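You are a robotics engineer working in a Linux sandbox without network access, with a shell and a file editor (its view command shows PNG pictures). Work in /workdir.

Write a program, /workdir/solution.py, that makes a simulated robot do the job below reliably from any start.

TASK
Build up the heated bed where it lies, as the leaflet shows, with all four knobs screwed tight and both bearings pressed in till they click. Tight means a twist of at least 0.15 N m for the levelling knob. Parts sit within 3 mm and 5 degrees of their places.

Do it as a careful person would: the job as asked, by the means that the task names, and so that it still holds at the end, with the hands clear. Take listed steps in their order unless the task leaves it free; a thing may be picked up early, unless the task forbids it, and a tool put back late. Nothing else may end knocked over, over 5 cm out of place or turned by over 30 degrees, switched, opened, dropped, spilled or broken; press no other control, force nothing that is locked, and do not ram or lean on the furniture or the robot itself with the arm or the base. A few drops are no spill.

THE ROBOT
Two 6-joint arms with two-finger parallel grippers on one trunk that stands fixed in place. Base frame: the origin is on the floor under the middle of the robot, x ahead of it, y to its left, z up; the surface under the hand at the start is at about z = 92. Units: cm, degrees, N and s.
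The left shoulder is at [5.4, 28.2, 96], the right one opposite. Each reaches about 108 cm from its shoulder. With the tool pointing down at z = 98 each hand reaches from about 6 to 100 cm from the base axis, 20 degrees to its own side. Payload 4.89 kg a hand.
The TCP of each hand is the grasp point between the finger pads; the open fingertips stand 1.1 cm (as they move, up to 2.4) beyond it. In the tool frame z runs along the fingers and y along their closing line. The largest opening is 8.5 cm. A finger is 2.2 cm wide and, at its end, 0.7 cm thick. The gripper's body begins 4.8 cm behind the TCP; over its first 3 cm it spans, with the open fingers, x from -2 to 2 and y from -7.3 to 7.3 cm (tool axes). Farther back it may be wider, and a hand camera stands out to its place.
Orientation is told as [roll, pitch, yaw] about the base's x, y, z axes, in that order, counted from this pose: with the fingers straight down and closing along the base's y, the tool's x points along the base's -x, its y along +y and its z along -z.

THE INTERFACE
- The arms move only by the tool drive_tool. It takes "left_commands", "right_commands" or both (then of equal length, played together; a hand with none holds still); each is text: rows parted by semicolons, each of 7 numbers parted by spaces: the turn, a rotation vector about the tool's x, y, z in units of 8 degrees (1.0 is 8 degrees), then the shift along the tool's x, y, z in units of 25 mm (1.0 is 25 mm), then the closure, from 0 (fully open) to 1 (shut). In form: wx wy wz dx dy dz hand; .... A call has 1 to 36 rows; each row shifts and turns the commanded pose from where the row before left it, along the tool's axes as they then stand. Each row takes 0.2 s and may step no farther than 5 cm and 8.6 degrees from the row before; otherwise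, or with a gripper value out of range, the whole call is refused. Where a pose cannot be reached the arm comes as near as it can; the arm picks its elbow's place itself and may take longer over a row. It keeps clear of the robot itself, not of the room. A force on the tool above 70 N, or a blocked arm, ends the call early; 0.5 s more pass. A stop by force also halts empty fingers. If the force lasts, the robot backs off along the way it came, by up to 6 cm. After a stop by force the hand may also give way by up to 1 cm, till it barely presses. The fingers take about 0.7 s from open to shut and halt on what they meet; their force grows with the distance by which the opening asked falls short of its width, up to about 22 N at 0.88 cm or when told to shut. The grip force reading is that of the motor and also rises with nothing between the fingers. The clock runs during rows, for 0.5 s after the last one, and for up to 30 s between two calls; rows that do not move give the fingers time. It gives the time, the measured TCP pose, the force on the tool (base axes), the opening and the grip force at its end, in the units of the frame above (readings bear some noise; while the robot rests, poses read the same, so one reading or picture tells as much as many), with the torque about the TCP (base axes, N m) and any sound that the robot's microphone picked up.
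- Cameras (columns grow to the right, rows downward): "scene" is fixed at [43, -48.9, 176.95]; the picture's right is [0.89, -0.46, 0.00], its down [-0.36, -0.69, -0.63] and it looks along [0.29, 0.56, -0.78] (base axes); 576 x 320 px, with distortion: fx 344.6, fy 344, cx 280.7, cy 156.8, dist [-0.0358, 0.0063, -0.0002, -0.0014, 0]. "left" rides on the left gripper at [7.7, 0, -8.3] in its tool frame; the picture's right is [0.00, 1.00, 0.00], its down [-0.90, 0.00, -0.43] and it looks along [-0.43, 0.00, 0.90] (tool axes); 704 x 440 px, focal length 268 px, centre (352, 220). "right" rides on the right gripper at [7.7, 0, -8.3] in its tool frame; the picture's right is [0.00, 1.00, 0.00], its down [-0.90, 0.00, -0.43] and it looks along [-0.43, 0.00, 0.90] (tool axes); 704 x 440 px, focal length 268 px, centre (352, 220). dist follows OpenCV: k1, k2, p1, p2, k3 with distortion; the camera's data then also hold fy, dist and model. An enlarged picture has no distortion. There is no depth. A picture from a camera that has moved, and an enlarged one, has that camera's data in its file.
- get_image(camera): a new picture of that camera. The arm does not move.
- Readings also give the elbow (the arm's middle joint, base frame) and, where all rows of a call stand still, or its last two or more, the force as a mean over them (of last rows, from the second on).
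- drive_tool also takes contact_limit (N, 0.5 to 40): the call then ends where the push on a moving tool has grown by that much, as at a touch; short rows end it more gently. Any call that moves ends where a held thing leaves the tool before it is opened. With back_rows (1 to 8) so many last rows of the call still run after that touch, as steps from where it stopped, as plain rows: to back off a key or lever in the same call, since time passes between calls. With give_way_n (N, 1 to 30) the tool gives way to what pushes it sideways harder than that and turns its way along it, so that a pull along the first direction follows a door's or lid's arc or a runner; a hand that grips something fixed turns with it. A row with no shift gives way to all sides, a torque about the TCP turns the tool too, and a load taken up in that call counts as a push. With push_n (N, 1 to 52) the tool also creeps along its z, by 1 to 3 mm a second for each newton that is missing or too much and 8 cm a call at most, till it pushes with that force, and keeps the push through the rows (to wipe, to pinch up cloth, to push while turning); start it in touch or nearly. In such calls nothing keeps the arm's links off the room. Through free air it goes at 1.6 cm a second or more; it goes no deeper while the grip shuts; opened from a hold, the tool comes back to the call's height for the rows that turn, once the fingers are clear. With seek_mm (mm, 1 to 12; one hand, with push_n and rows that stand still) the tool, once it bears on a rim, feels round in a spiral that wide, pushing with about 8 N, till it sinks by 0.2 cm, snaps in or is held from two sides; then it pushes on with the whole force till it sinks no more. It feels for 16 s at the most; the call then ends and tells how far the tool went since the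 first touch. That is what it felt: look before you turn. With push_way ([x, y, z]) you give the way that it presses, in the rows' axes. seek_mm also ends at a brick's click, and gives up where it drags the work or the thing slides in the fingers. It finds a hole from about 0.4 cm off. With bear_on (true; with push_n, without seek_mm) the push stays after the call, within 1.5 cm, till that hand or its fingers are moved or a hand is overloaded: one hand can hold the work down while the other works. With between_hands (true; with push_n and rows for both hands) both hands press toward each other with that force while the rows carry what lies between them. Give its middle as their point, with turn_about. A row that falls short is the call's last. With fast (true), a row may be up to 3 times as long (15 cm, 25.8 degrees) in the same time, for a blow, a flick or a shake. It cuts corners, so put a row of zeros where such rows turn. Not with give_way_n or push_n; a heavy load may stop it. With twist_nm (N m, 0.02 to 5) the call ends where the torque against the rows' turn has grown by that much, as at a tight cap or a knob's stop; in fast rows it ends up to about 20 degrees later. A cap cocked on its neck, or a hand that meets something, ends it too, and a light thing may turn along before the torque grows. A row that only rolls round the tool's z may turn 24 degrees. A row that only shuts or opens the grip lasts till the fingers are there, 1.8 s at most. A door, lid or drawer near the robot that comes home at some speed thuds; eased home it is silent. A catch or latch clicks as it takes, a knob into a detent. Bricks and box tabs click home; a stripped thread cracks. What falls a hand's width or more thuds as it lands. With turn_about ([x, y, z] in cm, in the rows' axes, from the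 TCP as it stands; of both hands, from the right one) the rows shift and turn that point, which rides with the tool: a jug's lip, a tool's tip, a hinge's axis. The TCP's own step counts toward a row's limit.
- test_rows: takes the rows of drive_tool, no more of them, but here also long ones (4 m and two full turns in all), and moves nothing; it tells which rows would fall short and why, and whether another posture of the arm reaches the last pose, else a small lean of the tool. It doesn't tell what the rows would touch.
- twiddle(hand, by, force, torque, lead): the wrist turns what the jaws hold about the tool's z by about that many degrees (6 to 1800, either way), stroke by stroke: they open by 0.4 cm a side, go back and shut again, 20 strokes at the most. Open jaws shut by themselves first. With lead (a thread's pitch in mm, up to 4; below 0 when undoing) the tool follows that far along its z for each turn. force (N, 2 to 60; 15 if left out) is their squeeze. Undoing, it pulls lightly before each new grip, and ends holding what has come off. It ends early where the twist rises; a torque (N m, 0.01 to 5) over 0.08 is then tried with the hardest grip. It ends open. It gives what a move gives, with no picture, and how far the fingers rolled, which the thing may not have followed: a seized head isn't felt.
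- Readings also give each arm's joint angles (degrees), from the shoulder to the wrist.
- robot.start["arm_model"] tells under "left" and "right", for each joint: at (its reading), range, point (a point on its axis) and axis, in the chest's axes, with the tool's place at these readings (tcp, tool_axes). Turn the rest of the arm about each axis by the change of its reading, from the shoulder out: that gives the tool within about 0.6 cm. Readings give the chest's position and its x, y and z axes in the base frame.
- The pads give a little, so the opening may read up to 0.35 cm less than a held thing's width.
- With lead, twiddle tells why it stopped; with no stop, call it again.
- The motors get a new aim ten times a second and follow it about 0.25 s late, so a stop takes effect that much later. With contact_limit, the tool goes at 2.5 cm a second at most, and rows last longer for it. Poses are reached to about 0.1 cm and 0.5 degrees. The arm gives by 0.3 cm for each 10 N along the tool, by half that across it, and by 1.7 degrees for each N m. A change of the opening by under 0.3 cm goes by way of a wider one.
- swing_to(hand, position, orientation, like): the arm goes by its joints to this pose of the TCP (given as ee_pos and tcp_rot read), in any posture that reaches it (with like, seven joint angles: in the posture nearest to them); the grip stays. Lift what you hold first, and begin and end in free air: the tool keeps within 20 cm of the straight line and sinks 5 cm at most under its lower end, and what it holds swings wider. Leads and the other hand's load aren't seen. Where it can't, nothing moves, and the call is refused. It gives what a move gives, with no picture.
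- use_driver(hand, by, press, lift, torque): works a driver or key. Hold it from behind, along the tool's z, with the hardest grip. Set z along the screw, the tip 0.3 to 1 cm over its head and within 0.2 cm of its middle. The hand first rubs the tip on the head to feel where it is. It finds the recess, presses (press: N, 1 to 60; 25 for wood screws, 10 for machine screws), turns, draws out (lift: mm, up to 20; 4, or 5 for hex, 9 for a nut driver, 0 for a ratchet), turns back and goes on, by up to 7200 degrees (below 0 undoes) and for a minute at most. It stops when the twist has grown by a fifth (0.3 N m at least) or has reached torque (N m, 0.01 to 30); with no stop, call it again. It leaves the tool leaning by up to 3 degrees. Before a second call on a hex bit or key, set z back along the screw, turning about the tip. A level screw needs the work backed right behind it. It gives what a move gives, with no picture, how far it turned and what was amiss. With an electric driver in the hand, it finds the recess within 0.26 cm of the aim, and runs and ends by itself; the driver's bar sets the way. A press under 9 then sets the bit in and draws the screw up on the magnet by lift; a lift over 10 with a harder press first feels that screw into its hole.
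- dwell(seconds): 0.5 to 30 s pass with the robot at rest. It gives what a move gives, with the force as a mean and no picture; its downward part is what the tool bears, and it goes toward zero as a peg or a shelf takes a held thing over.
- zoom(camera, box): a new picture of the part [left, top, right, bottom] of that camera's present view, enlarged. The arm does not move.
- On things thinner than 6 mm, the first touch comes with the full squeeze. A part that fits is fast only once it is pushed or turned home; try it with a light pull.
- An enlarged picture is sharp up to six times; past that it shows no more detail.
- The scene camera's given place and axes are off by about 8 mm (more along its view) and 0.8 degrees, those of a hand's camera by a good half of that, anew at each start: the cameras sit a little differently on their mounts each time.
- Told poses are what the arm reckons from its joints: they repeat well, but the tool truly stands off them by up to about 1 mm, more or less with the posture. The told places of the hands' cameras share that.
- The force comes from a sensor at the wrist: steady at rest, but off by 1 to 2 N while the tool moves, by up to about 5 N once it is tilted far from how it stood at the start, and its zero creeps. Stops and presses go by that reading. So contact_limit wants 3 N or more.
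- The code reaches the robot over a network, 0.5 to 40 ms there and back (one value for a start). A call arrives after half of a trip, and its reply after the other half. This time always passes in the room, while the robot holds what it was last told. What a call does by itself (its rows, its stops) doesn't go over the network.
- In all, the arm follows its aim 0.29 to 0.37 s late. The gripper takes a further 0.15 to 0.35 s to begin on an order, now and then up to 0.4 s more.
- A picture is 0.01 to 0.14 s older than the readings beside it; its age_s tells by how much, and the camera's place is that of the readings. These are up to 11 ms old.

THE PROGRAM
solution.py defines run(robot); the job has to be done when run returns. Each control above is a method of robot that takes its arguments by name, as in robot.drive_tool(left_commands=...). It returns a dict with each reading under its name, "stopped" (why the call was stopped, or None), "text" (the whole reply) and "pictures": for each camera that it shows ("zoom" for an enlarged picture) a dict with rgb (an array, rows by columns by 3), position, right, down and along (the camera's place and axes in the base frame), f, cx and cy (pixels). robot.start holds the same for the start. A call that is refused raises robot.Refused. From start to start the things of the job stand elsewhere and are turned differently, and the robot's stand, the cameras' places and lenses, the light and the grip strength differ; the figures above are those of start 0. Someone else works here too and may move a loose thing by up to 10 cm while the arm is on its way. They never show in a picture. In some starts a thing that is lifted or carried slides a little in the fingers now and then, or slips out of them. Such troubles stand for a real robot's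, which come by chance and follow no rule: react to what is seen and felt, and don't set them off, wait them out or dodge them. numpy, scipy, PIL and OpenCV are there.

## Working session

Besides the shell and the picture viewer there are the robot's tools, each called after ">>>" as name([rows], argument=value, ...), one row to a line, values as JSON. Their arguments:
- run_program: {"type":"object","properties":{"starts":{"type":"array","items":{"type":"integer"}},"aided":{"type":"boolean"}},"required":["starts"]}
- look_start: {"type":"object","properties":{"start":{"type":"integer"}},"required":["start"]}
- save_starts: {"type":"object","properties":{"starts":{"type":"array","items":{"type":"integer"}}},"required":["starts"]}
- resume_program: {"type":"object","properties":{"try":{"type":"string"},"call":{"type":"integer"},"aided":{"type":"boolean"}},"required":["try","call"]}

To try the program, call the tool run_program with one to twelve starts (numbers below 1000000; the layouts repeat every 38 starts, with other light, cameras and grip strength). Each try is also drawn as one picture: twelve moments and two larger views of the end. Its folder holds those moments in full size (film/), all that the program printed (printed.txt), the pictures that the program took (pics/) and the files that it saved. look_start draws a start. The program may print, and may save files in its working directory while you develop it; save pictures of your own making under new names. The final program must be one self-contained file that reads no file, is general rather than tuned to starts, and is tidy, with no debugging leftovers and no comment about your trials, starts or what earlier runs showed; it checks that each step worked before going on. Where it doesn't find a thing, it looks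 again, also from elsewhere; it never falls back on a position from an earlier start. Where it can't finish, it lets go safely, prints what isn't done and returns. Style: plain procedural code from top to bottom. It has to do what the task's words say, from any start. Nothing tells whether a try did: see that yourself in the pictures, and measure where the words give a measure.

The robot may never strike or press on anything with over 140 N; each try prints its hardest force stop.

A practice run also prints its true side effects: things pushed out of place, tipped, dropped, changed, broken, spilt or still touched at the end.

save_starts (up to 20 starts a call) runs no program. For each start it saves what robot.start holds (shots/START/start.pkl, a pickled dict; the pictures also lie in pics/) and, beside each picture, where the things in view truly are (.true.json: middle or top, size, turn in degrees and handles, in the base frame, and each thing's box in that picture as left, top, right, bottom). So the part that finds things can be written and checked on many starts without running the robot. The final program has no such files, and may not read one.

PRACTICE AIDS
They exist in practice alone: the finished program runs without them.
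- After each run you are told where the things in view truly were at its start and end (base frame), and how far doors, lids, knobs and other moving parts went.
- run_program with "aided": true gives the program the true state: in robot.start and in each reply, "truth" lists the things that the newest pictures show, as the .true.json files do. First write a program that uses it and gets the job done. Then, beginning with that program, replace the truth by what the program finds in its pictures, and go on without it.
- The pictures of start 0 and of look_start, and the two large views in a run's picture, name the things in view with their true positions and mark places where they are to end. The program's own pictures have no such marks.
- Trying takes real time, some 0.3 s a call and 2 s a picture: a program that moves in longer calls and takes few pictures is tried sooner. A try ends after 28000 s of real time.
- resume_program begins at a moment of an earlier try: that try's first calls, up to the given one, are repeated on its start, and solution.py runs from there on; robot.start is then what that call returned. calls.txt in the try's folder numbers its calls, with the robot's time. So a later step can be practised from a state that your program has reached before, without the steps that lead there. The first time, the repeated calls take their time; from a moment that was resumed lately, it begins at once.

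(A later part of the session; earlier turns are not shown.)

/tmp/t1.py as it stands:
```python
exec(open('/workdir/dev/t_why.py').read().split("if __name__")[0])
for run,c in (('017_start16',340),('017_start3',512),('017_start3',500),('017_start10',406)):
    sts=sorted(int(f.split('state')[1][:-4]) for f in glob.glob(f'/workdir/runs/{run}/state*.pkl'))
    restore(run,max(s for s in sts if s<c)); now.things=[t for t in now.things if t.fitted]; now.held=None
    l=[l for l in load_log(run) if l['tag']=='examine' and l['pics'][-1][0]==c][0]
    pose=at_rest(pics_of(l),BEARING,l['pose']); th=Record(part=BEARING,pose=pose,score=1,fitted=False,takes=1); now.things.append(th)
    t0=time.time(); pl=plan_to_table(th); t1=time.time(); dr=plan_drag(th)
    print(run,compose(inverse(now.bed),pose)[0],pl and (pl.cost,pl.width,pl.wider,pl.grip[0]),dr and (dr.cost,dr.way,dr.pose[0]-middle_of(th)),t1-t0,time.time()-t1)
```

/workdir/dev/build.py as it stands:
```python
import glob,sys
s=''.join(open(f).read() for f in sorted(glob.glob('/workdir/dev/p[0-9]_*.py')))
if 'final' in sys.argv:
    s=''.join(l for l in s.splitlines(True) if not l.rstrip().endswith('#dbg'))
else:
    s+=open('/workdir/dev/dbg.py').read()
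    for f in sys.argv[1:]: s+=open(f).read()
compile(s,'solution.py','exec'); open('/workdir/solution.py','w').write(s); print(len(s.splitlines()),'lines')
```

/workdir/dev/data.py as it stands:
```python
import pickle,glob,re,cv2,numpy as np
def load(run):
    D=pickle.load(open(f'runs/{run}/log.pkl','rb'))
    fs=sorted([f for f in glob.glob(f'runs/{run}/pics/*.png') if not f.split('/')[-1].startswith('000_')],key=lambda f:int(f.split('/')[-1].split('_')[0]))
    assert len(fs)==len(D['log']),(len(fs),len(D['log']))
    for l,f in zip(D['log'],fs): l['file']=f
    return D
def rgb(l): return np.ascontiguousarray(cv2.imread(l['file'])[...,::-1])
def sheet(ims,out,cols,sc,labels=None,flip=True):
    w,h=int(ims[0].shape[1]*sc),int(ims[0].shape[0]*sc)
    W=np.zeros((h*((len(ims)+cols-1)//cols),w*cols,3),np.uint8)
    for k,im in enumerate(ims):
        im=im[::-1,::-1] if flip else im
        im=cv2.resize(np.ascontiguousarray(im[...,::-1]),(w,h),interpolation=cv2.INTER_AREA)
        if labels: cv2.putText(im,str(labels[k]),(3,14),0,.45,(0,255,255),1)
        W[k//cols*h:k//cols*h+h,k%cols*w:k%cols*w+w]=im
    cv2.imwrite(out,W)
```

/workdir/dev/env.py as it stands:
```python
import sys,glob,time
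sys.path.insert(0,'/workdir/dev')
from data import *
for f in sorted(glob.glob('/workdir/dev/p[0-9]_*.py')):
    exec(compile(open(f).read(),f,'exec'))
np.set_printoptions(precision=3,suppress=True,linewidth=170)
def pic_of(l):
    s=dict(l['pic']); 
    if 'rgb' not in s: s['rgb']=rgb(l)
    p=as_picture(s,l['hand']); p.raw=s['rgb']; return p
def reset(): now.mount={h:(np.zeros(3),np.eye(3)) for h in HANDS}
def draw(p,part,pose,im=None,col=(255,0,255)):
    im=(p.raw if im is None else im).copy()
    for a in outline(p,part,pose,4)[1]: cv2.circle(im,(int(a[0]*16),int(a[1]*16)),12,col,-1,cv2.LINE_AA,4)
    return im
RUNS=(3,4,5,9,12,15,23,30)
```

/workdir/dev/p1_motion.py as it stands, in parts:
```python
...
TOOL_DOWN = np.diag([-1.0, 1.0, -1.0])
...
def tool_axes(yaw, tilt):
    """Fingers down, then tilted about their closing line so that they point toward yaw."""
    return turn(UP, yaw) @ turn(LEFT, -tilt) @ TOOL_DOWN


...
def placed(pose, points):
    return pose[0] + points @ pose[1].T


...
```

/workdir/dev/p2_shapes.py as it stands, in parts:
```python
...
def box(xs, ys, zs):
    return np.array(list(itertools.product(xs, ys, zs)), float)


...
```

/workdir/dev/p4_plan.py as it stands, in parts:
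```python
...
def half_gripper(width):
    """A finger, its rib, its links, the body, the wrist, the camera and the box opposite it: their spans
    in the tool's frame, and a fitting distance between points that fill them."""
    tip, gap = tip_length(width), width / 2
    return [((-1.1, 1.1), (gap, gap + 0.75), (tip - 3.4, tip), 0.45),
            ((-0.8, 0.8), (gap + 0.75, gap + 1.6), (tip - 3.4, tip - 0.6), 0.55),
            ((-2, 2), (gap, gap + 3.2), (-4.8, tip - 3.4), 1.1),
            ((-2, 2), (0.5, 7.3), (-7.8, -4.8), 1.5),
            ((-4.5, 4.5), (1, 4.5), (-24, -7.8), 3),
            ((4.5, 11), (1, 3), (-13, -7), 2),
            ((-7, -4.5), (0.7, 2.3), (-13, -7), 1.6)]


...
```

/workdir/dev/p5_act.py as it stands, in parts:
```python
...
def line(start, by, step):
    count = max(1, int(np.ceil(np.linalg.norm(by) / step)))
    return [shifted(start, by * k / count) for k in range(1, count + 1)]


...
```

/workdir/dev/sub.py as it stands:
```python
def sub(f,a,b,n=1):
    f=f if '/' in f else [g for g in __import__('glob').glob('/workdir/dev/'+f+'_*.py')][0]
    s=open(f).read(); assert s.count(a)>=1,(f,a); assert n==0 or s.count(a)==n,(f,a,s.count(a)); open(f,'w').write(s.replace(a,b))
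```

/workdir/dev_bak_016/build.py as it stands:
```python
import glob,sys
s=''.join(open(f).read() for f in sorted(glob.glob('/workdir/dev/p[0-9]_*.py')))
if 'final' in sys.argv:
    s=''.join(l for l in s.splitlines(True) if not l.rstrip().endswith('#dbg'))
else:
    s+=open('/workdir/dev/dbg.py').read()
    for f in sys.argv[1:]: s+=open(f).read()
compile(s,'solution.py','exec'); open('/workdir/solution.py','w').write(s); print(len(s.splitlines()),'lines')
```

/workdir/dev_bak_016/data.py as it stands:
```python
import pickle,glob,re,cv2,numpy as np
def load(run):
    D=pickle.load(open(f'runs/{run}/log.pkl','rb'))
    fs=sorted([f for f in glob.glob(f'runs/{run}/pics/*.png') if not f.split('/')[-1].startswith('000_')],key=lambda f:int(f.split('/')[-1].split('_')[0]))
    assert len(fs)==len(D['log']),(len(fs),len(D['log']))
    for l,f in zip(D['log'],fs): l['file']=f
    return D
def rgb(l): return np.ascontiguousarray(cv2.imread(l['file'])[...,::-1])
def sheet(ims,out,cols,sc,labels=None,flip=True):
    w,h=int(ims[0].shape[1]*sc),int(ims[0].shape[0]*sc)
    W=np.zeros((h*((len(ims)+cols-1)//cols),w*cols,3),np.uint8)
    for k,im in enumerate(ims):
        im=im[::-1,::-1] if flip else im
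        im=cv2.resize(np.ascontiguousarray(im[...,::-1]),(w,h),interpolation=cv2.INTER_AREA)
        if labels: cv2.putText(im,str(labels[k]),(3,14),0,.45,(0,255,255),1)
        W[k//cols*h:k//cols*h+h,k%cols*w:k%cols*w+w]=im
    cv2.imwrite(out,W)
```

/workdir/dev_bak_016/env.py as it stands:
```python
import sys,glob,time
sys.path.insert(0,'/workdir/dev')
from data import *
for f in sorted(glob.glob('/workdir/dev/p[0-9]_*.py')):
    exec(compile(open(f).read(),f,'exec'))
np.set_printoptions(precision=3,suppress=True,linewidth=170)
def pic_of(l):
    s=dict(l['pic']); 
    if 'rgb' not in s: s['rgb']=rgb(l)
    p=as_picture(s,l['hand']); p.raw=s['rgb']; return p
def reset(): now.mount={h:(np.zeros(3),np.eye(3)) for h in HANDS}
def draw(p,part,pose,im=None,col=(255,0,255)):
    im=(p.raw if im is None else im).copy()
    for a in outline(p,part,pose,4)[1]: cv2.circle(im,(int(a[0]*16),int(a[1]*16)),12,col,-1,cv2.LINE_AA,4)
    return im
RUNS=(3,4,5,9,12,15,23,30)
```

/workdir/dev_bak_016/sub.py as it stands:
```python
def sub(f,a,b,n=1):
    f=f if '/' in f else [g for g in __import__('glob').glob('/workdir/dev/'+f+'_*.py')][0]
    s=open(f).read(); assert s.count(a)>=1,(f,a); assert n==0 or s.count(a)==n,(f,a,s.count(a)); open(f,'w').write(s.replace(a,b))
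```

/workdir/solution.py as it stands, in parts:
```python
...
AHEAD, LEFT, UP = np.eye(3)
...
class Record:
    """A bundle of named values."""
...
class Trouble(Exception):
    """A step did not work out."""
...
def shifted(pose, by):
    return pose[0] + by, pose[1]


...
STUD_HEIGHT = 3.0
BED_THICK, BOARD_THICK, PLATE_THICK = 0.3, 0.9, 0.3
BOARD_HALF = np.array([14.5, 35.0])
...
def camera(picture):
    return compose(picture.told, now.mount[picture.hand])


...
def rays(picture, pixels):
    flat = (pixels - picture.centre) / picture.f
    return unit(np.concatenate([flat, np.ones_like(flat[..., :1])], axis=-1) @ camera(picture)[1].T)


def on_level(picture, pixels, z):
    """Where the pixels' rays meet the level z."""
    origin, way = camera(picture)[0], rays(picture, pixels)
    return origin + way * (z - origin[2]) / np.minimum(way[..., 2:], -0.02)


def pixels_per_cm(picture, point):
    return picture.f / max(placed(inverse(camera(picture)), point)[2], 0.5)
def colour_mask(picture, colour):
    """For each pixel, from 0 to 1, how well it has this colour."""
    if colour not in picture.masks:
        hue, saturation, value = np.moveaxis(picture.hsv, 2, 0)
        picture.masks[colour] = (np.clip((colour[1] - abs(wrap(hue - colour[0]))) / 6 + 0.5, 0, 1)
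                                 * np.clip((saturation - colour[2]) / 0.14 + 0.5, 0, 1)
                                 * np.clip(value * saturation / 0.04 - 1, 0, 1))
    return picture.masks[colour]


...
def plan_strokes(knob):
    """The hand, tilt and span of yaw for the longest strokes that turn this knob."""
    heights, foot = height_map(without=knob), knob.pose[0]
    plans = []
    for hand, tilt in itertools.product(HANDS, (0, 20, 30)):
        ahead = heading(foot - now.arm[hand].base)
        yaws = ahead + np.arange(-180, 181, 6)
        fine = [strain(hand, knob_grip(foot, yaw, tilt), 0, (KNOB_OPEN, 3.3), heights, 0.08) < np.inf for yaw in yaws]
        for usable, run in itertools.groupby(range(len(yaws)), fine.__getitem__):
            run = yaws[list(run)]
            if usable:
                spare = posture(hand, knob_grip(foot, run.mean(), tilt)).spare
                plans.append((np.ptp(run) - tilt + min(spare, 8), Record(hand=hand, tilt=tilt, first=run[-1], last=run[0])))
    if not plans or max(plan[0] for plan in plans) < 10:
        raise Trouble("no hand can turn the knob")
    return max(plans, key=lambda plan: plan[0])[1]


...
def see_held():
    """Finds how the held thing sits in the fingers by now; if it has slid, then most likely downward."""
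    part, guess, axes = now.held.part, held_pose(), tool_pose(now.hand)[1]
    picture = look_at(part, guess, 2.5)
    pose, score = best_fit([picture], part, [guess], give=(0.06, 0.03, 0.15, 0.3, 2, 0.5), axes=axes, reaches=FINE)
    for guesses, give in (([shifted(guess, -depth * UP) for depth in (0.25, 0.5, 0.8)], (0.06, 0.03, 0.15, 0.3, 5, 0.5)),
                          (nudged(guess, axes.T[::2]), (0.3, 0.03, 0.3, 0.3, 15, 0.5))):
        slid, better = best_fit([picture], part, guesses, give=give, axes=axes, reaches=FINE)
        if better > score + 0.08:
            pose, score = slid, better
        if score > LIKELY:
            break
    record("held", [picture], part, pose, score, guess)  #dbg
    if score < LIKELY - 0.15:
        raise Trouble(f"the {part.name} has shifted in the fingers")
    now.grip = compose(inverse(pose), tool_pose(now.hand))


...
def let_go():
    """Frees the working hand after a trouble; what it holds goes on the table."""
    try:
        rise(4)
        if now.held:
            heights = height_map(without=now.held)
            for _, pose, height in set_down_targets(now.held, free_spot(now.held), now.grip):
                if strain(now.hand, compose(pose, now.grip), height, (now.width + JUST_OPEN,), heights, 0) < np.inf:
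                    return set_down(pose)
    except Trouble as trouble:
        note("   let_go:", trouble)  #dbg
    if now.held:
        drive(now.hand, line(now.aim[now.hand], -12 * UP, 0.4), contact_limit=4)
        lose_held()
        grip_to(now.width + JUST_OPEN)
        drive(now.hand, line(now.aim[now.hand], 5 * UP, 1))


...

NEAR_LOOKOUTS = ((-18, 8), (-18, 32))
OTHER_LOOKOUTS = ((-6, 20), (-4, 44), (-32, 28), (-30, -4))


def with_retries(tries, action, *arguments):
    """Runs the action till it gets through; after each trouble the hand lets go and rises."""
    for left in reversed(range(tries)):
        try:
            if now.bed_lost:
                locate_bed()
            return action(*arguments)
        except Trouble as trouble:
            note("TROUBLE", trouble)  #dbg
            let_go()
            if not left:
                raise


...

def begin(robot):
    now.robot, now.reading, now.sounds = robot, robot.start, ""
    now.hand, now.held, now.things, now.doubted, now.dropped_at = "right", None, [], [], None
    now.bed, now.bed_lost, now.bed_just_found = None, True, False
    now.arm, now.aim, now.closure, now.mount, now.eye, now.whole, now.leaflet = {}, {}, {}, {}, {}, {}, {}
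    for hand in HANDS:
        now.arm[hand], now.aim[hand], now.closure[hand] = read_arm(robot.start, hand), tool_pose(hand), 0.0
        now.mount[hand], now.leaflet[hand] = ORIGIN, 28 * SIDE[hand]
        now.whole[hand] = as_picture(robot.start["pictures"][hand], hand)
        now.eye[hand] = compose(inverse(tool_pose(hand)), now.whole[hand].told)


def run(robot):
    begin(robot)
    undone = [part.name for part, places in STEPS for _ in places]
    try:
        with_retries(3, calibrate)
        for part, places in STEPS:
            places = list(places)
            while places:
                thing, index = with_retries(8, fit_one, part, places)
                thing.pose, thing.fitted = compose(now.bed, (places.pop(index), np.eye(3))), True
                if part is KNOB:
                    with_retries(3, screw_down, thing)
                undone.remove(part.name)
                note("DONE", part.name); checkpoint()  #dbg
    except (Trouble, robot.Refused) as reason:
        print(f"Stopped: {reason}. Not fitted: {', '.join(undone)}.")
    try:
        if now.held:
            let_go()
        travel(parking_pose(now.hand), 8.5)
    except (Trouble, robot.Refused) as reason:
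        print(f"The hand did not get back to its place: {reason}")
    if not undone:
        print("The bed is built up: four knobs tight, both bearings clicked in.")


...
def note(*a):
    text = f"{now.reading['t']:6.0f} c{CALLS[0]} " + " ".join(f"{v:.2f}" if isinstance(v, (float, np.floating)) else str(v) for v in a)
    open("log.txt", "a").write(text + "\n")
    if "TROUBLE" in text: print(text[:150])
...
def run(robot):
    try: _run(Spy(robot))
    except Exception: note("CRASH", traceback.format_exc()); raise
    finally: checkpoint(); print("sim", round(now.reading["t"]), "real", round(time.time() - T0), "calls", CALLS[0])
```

```bash
cd /workdir; cat runs/018_start19/pics/321_scene.json | head -c 900; echo; cat > /tmp/t3.py <<'E'
exec(open('/workdir/dev/env.py').read())
import json
from PIL import Image
J=json.load(open('runs/018_start19/pics/321_scene.json')); im=np.array(Image.open('runs/018_start19/pics/321_scene.png').convert('RGB'))
print(J.keys())
E
python /tmp/t3.py
```

```text
{"position": [47.73, 70.35, 154.84], "right": [-0.9825, -0.1862, 0.0], "down": [-0.105, 0.5544, -0.8256], "along": [0.1537, -0.8112, -0.5642], "f": 375.6, "cx": 280.7, "cy": 156.8, "fy": 374.8, "dist": [-0.0358, 0.0063, -0.0002, -0.0014, 0], "model": "radial", "age_s": 0.102}
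dict_keys(['position', 'right', 'down', 'along', 'f', 'cx', 'cy', 'fy', 'dist', 'model', 'age_s'])
```

```bash
cd /workdir; cat >> /tmp/t3.py <<'E'
A=np.stack([J['right'],J['down'],J['along']],1); o=np.array(J['position'])
def pj(P):
    c=(P-o)@A; return cv2.projectPoints(c,np.zeros(3),np.zeros(3),np.array([[J['f'],0,J['cx']],[0,J['fy'],J['cy']],[0,0,1]]),np.array(J['dist']))[0][:,0]
k=5; big=cv2.resize(im,None,fx=k,fy=k,interpolation=cv2.INTER_CUBIC); big=np.clip(255*(big/255)**.6,0,255).astype(np.uint8)
tools=[(np.array([42,40,120.]),TOOL_DOWN),(np.array([54.42,.09,97.22]),tool_axes(-0.5,-60))]
for T in tools:
  for sp,col in ((((-7,-4.5),(-2.3,2.3),(-13,-7)),(255,0,255)),(((-1.1,1.1),(-5,5),(-2.3,1.1)),(0,255,0)),(((6.5,9),(-1.3,1.3),(-10,-7.5)),(0,255,255))):
    B=box(*sp); q=pj(placed(T,B))*k
    for i in range(8):
        for j in range(i):
            if np.sum(B[i]!=B[j])==1: cv2.line(big,tuple(q[i].astype(int)),tuple(q[j].astype(int)),col,1,cv2.LINE_AA)
Image.fromarray(big[350:1400,1100:2500]).save('tmp_a.png')
E
python /tmp/t3.py
```

```text
dict_keys(['position', 'right', 'down', 'along', 'f', 'cx', 'cy', 'fy', 'dist', 'model', 'age_s'])
```

View /workdir/tmp_a.png

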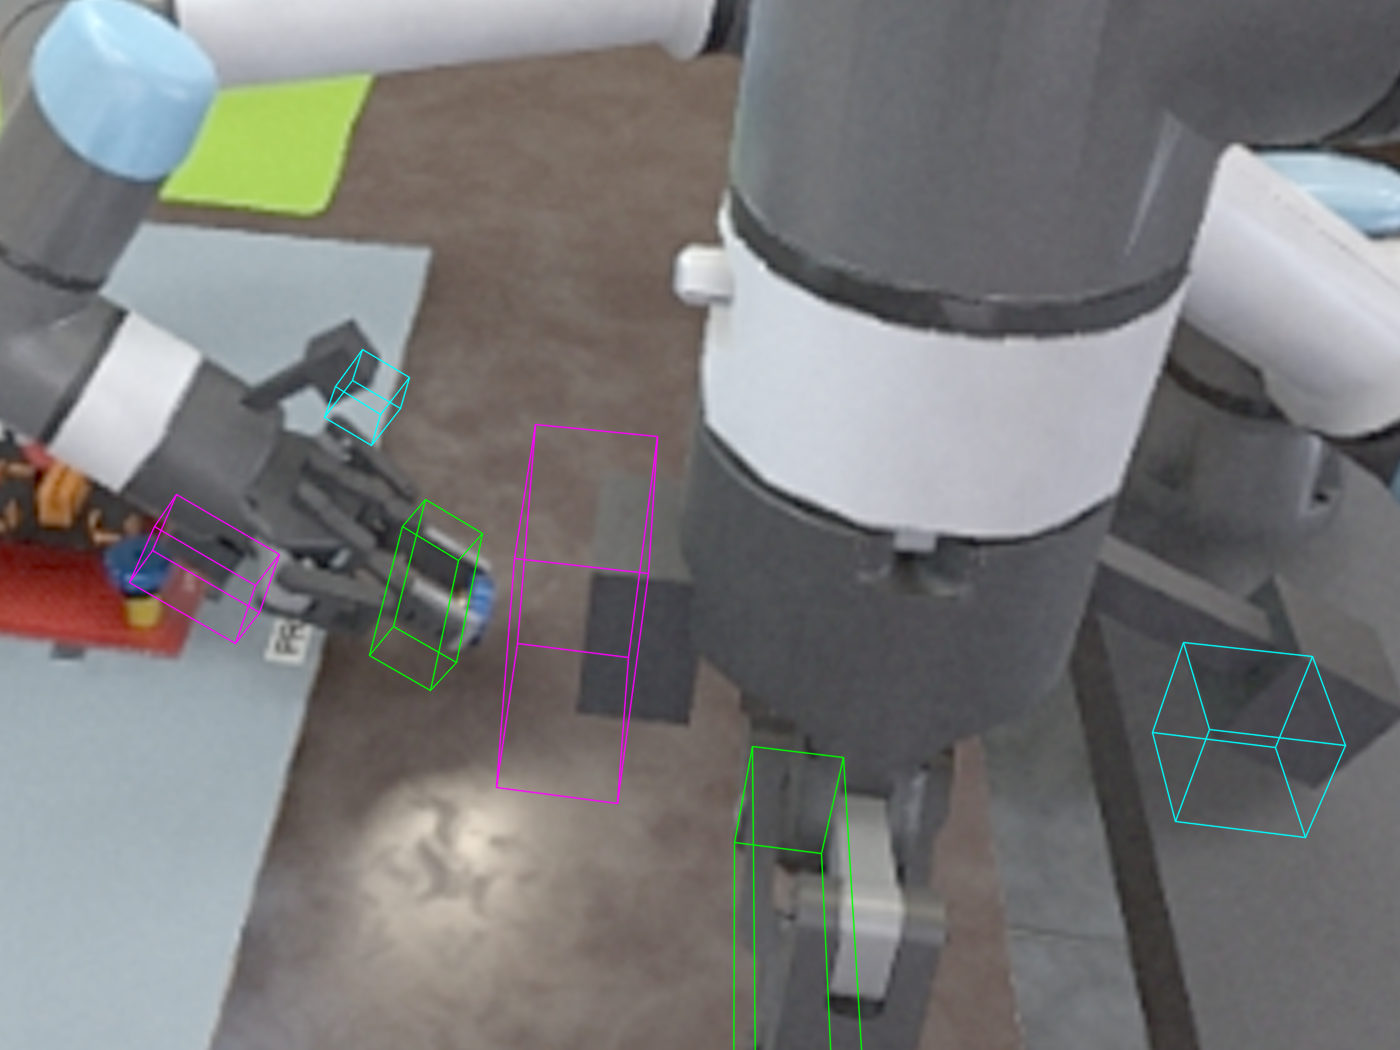

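```bash
cd /workdir; python - <<'E'
exec(open('dev/sub.py').read())
sub('p4','((-7, -4.5), (0.7, 2.3), (-13, -7), 1.6)]','((-6.8, -4.5), (0.7, 2.1), (-12.5, -7.5), 1.5)]')
E
(timeout 560 python dev/t_plan.py $(seq 0 18) > /tmp/after_a.txt 2>&1 & timeout 560 python dev/t_plan.py $(seq 19 37) > /tmp/after_b.txt 2>&1; wait)
python - <<'E'
import re
B=open('/tmp/before_a.txt').read().splitlines()+open('/tmp/before_b.txt').read().splitlines()
A=open('/tmp/after_a.txt').read().splitlines()+open('/tmp/after_b.txt').read().splitlines()
for b,a in zip(B,A):
    bs,as_=b.split()[:-1],a.split()[:-1]
    d=[(x,y) for x,y in zip(bs,as_) if x!=y]
    if d or 'FAIL' in a: print(bs[0],d,'FAIL' in a)
E
(timeout 300 python /tmp/t1.py > /tmp/o1.txt 2>&1 & timeout 300 python dev/t_mc.py 017_start3 30 b k s > /tmp/o2.txt 2>&1; wait); cat /tmp/o1.txt /tmp/o2.txt
```

```text
13 [('sh:R20(3.0)', 'sh:R25(3.9)')] False
17 [('R20(3.4)', 'R25(3.9)')] False
19 [('R10(1.5)[l0:330]', 'R15(2.0)[l0:330]')] False
22 [('lo:~R20>-60/10(10.3)R0(0.0)', 'lo:~R30>-50/10(10.4)R0(0.0)')] False
32 [('R10(1.1)[r0:330]', 'R20(2.6)[r0:330]')] False
34 [('~R20>-60/10(11.0)R10(0.7)', '~R20>-60/10(11.1)R10(0.7)')] False
017_start16 [-5.277 -0.133  0.057] None (np.float64(3.9662630480951173), array([-0.983,  0.184,  0.   ]), array([-0.737,  0.138,  3.163])) 1.9072883129119873 3.575714349746704
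017_start3 [15.31   5.09  -0.864] (np.float64(2.822279878743703), 4.5, 0.9, array([-1.2  ,  0.   ,  2.947])) (np.float64(4.962213476541688), array([-0.603,  0.798,  0.   ]), array([-0.68 ,  2.284,  3.141])) 0.7666056156158447 2.8120884895324707
017_start3 [15.21   5.062 -0.786] (np.float64(2.4436461119490107), 4.5, 1.4, array([-0.802, -0.   ,  3.086])) (np.float64(3.9903678260992956), array([-0.603,  0.798,  0.   ]), array([-0.476,  2.004,  3.141])) 0.1716444492340088 2.239734649658203
017_start10 [-7.261 -1.035 -0.054] (np.float64(2.7411158158516997), 4.5, 0.9, array([ 1.2  , -0.   ,  3.047])) (np.float64(0.9722112899481838), array([-0.983,  0.184,  0.   ]), array([ 0.   , -0.   ,  3.163])) 0.9612634181976318 1.854172945022583
    under [-3.6 -1.8] 72 0 7 s None
    under [-1.   1.2] 28 0 7 s None
    under [ 2.3 -1. ] 104 0 6 s None
    under [-0.6  2.1] 52 0 3 s (np.float64(5.8), 85, 'left', 15)
    none [-1.9 -4.4] 149 0 5 s (np.float64(1.6), -64, 'right', 0)
    none [-4.9 -1.9] 92 0 4 s (np.float64(4.6), 148, 'left', 0)
    none [ 5.7 -1.7] -9 0 1 s (np.float64(2.2), 21, 'left', 0)
linear bearing {'w4.5+1.4': 13, 'under': 4, 'w1.5+1.4': 9, 'w1.5+0.9': 1, 'none': 3} 39
    []
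    none [-3.1  6.9] -166 14 1 s (np.float64(2.8), 42, 'left', 0)
    none [ 8.7 -6.9] 88 180 4 s (np.float64(1.4), -85, 'right', 15)
    none [ 5.7 -1.7] 90 0 5 s (np.float64(1.8), 21, 'left', 0)
    none [-0.6  4. ] 135 180 4 s (np.float64(2.3), 106, 'right', 15)
    under [ 0.1 -3.2] 131 14 4 s (np.float64(2.0), -106, 'left', 0)
levelling knob {'w3.3+1.4': 24, 'none': 4, 'w3.3+0.9': 1, 'under': 1} 44
    []
long spacer {'w1.6+1.4': 29, 'w1.8+1.4': 1} 40
    []
```

```bash
cd /workdir; python - <<'E'
exec(open('dev/sub.py').read())
sub('p5','''        note("   let_go:", trouble)  #dbg
''','''        print(f"While letting go: {trouble}.")
''')
sub('p6','''            note("TROUBLE", trouble)  #dbg
''','''            note("trouble", trouble)  #dbg
            print(f"Setback: {trouble}.")
''')
E
python dev/build.py final; python - <<'E'
import ast,re,collections
s=open('/workdir/solution.py').read(); T=ast.parse(s)
for i,l in enumerate(s.splitlines(),1):
    if len(l)>120: print('long',i,len(l),l.strip()[:60])
loads=collections.Counter(n.id for n in ast.walk(T) if isinstance(n,ast.Name) and isinstance(n.ctx,ast.Load))
for n in T.body:
    names=[]
    if isinstance(n,(ast.FunctionDef,ast.ClassDef)): names=[n.name]
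    elif isinstance(n,ast.Assign): names=[x.id for t in n.targets for x in ast.walk(t) if isinstance(x,ast.Name)]
    elif isinstance(n,(ast.Import,ast.ImportFrom)): names=[a.asname or a.name for a in n.names]
    for x in names:
        if not loads[x]: print('unused top',x)
    if isinstance(n,ast.FunctionDef):
        L={x.id for x in ast.walk(n) if isinstance(x,ast.Name) and isinstance(x.ctx,ast.Load)}
        S={x.id for x in ast.walk(n) if isinstance(x,ast.Name) and isinstance(x.ctx,ast.Store)}|{a.arg for a in n.args.args}
        if S-L-{'_'}: print('unused in',n.name,S-L)
        if not ast.get_docstring(n) and len(n.body)>3: print('no doc',n.name)
attrs=collections.Counter(n.attr for n in ast.walk(T) if isinstance(n,ast.Attribute) and isinstance(n.ctx,ast.Load))
for n in ast.walk(T):
    if isinstance(n,ast.Call) and getattr(n.func,'id','')=='Record':
        for k in n.keywords:
            if k.arg and not attrs[k.arg]: print('unused field',k.arg,n.lineno)
    if isinstance(n,ast.Attribute) and isinstance(n.ctx,ast.Store) and not attrs[n.attr]: print('unused attr',n.attr,n.lineno)
import builtins
defined={n.name for n in ast.walk(T) if isinstance(n,(ast.FunctionDef,ast.ClassDef))}|{n.id for n in ast.walk(T) if isinstance(n,ast.Name) and isinstance(n.ctx,ast.Store)}|{a.arg for n in ast.walk(T) if isinstance(n,ast.arguments) for a in n.args+([n.vararg] if n.vararg else [])+([n.kwarg] if n.kwarg else [])}|{n.name for n in ast.walk(T) if isinstance(n,ast.ExceptHandler)}
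print('undefined',[x for x in loads if x not in defined and not hasattr(builtins,x)])
E
```

```text
1642 lines
long 946 124 plans.append((np.ptp(run) - tilt + min(spare, 8), Record(han
long 1258 121 for guesses, give in (([shifted(guess, -depth * UP) for dept
unused top PLATE_THICK
unused top on_level
unused in find_bed {'hue'}
no doc begin
no doc run
undefined ['np', 'gaussian_filter1d', 'functools', 'itertools', 'cv2', 'maximum_filter1d', 'Rotation']
```

```bash
cd /workdir; python - <<'E'
exec(open('dev/sub.py').read())
sub('p2','BED_THICK, BOARD_THICK, PLATE_THICK = 0.3, 0.9, 0.3','BED_THICK, BOARD_THICK = 0.3, 0.9')
sub('p3','''def on_level(picture, pixels, z):
    """Where the pixels' rays meet the level z."""
    origin, way = camera(picture)[0], rays(picture, pixels)
    return origin + way * (z - origin[2]) / np.minimum(way[..., 2:], -0.02)


''','')
sub('p3','''    hue, saturation, value = np.moveaxis(picture.hsv, 2, 0)
    redness''','''    _, saturation, value = np.moveaxis(picture.hsv, 2, 0)
    redness''')
sub('p4','''                plans.append((np.ptp(run) - tilt + min(spare, 8), Record(hand=hand, tilt=tilt, first=run[-1], last=run[0])))
    if not plans or max(plan[0] for plan in plans) < 10:
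        raise Trouble("no hand can turn the knob")
    return max(plans, key=lambda plan: plan[0])[1]''','''                merit = np.ptp(run) - tilt + min(spare, 8)
                plans.append(Record(merit=merit, hand=hand, tilt=tilt, first=run[-1], last=run[0]))
    if all(plan.merit < 10 for plan in plans):
        raise Trouble("no hand can turn the knob")
    return max(plans, key=lambda plan: plan.merit)''')
sub('p5','''    for guesses, give in (([shifted(guess, -depth * UP) for depth in (0.25, 0.5, 0.8)], (0.06, 0.03, 0.15, 0.3, 5, 0.5)),
''','''    sunk = [shifted(guess, -depth * UP) for depth in (0.25, 0.5, 0.8)]
    for guesses, give in ((sunk, (0.06, 0.03, 0.15, 0.3, 5, 0.5)),
''')
sub('p6','''def begin(robot):
''','''def begin(robot):
    """Sets up what is known at the start."""
''')
sub('p6','''def run(robot):
''','''def run(robot):
    """Finds the bed, then fits the parts one by one in the leaflet's order, and parks the hand."""
''')
sub('p6',''')


NEAR_LOOKOUTS =''',''')

# Where the hand stands to seek parts: so far ahead of the bed, and so far out to its own side.
NEAR_LOOKOUTS =''')
sub('p1','''def run''','''def run''',0) if False else None
E
python dev/build.py final; cp solution.py final_v1.py; awk 'length>120' solution.py | wc -l; grep -n "dbg\|note(\|record(\|checkpoint" solution.py
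```

```text
1640 lines
0
```

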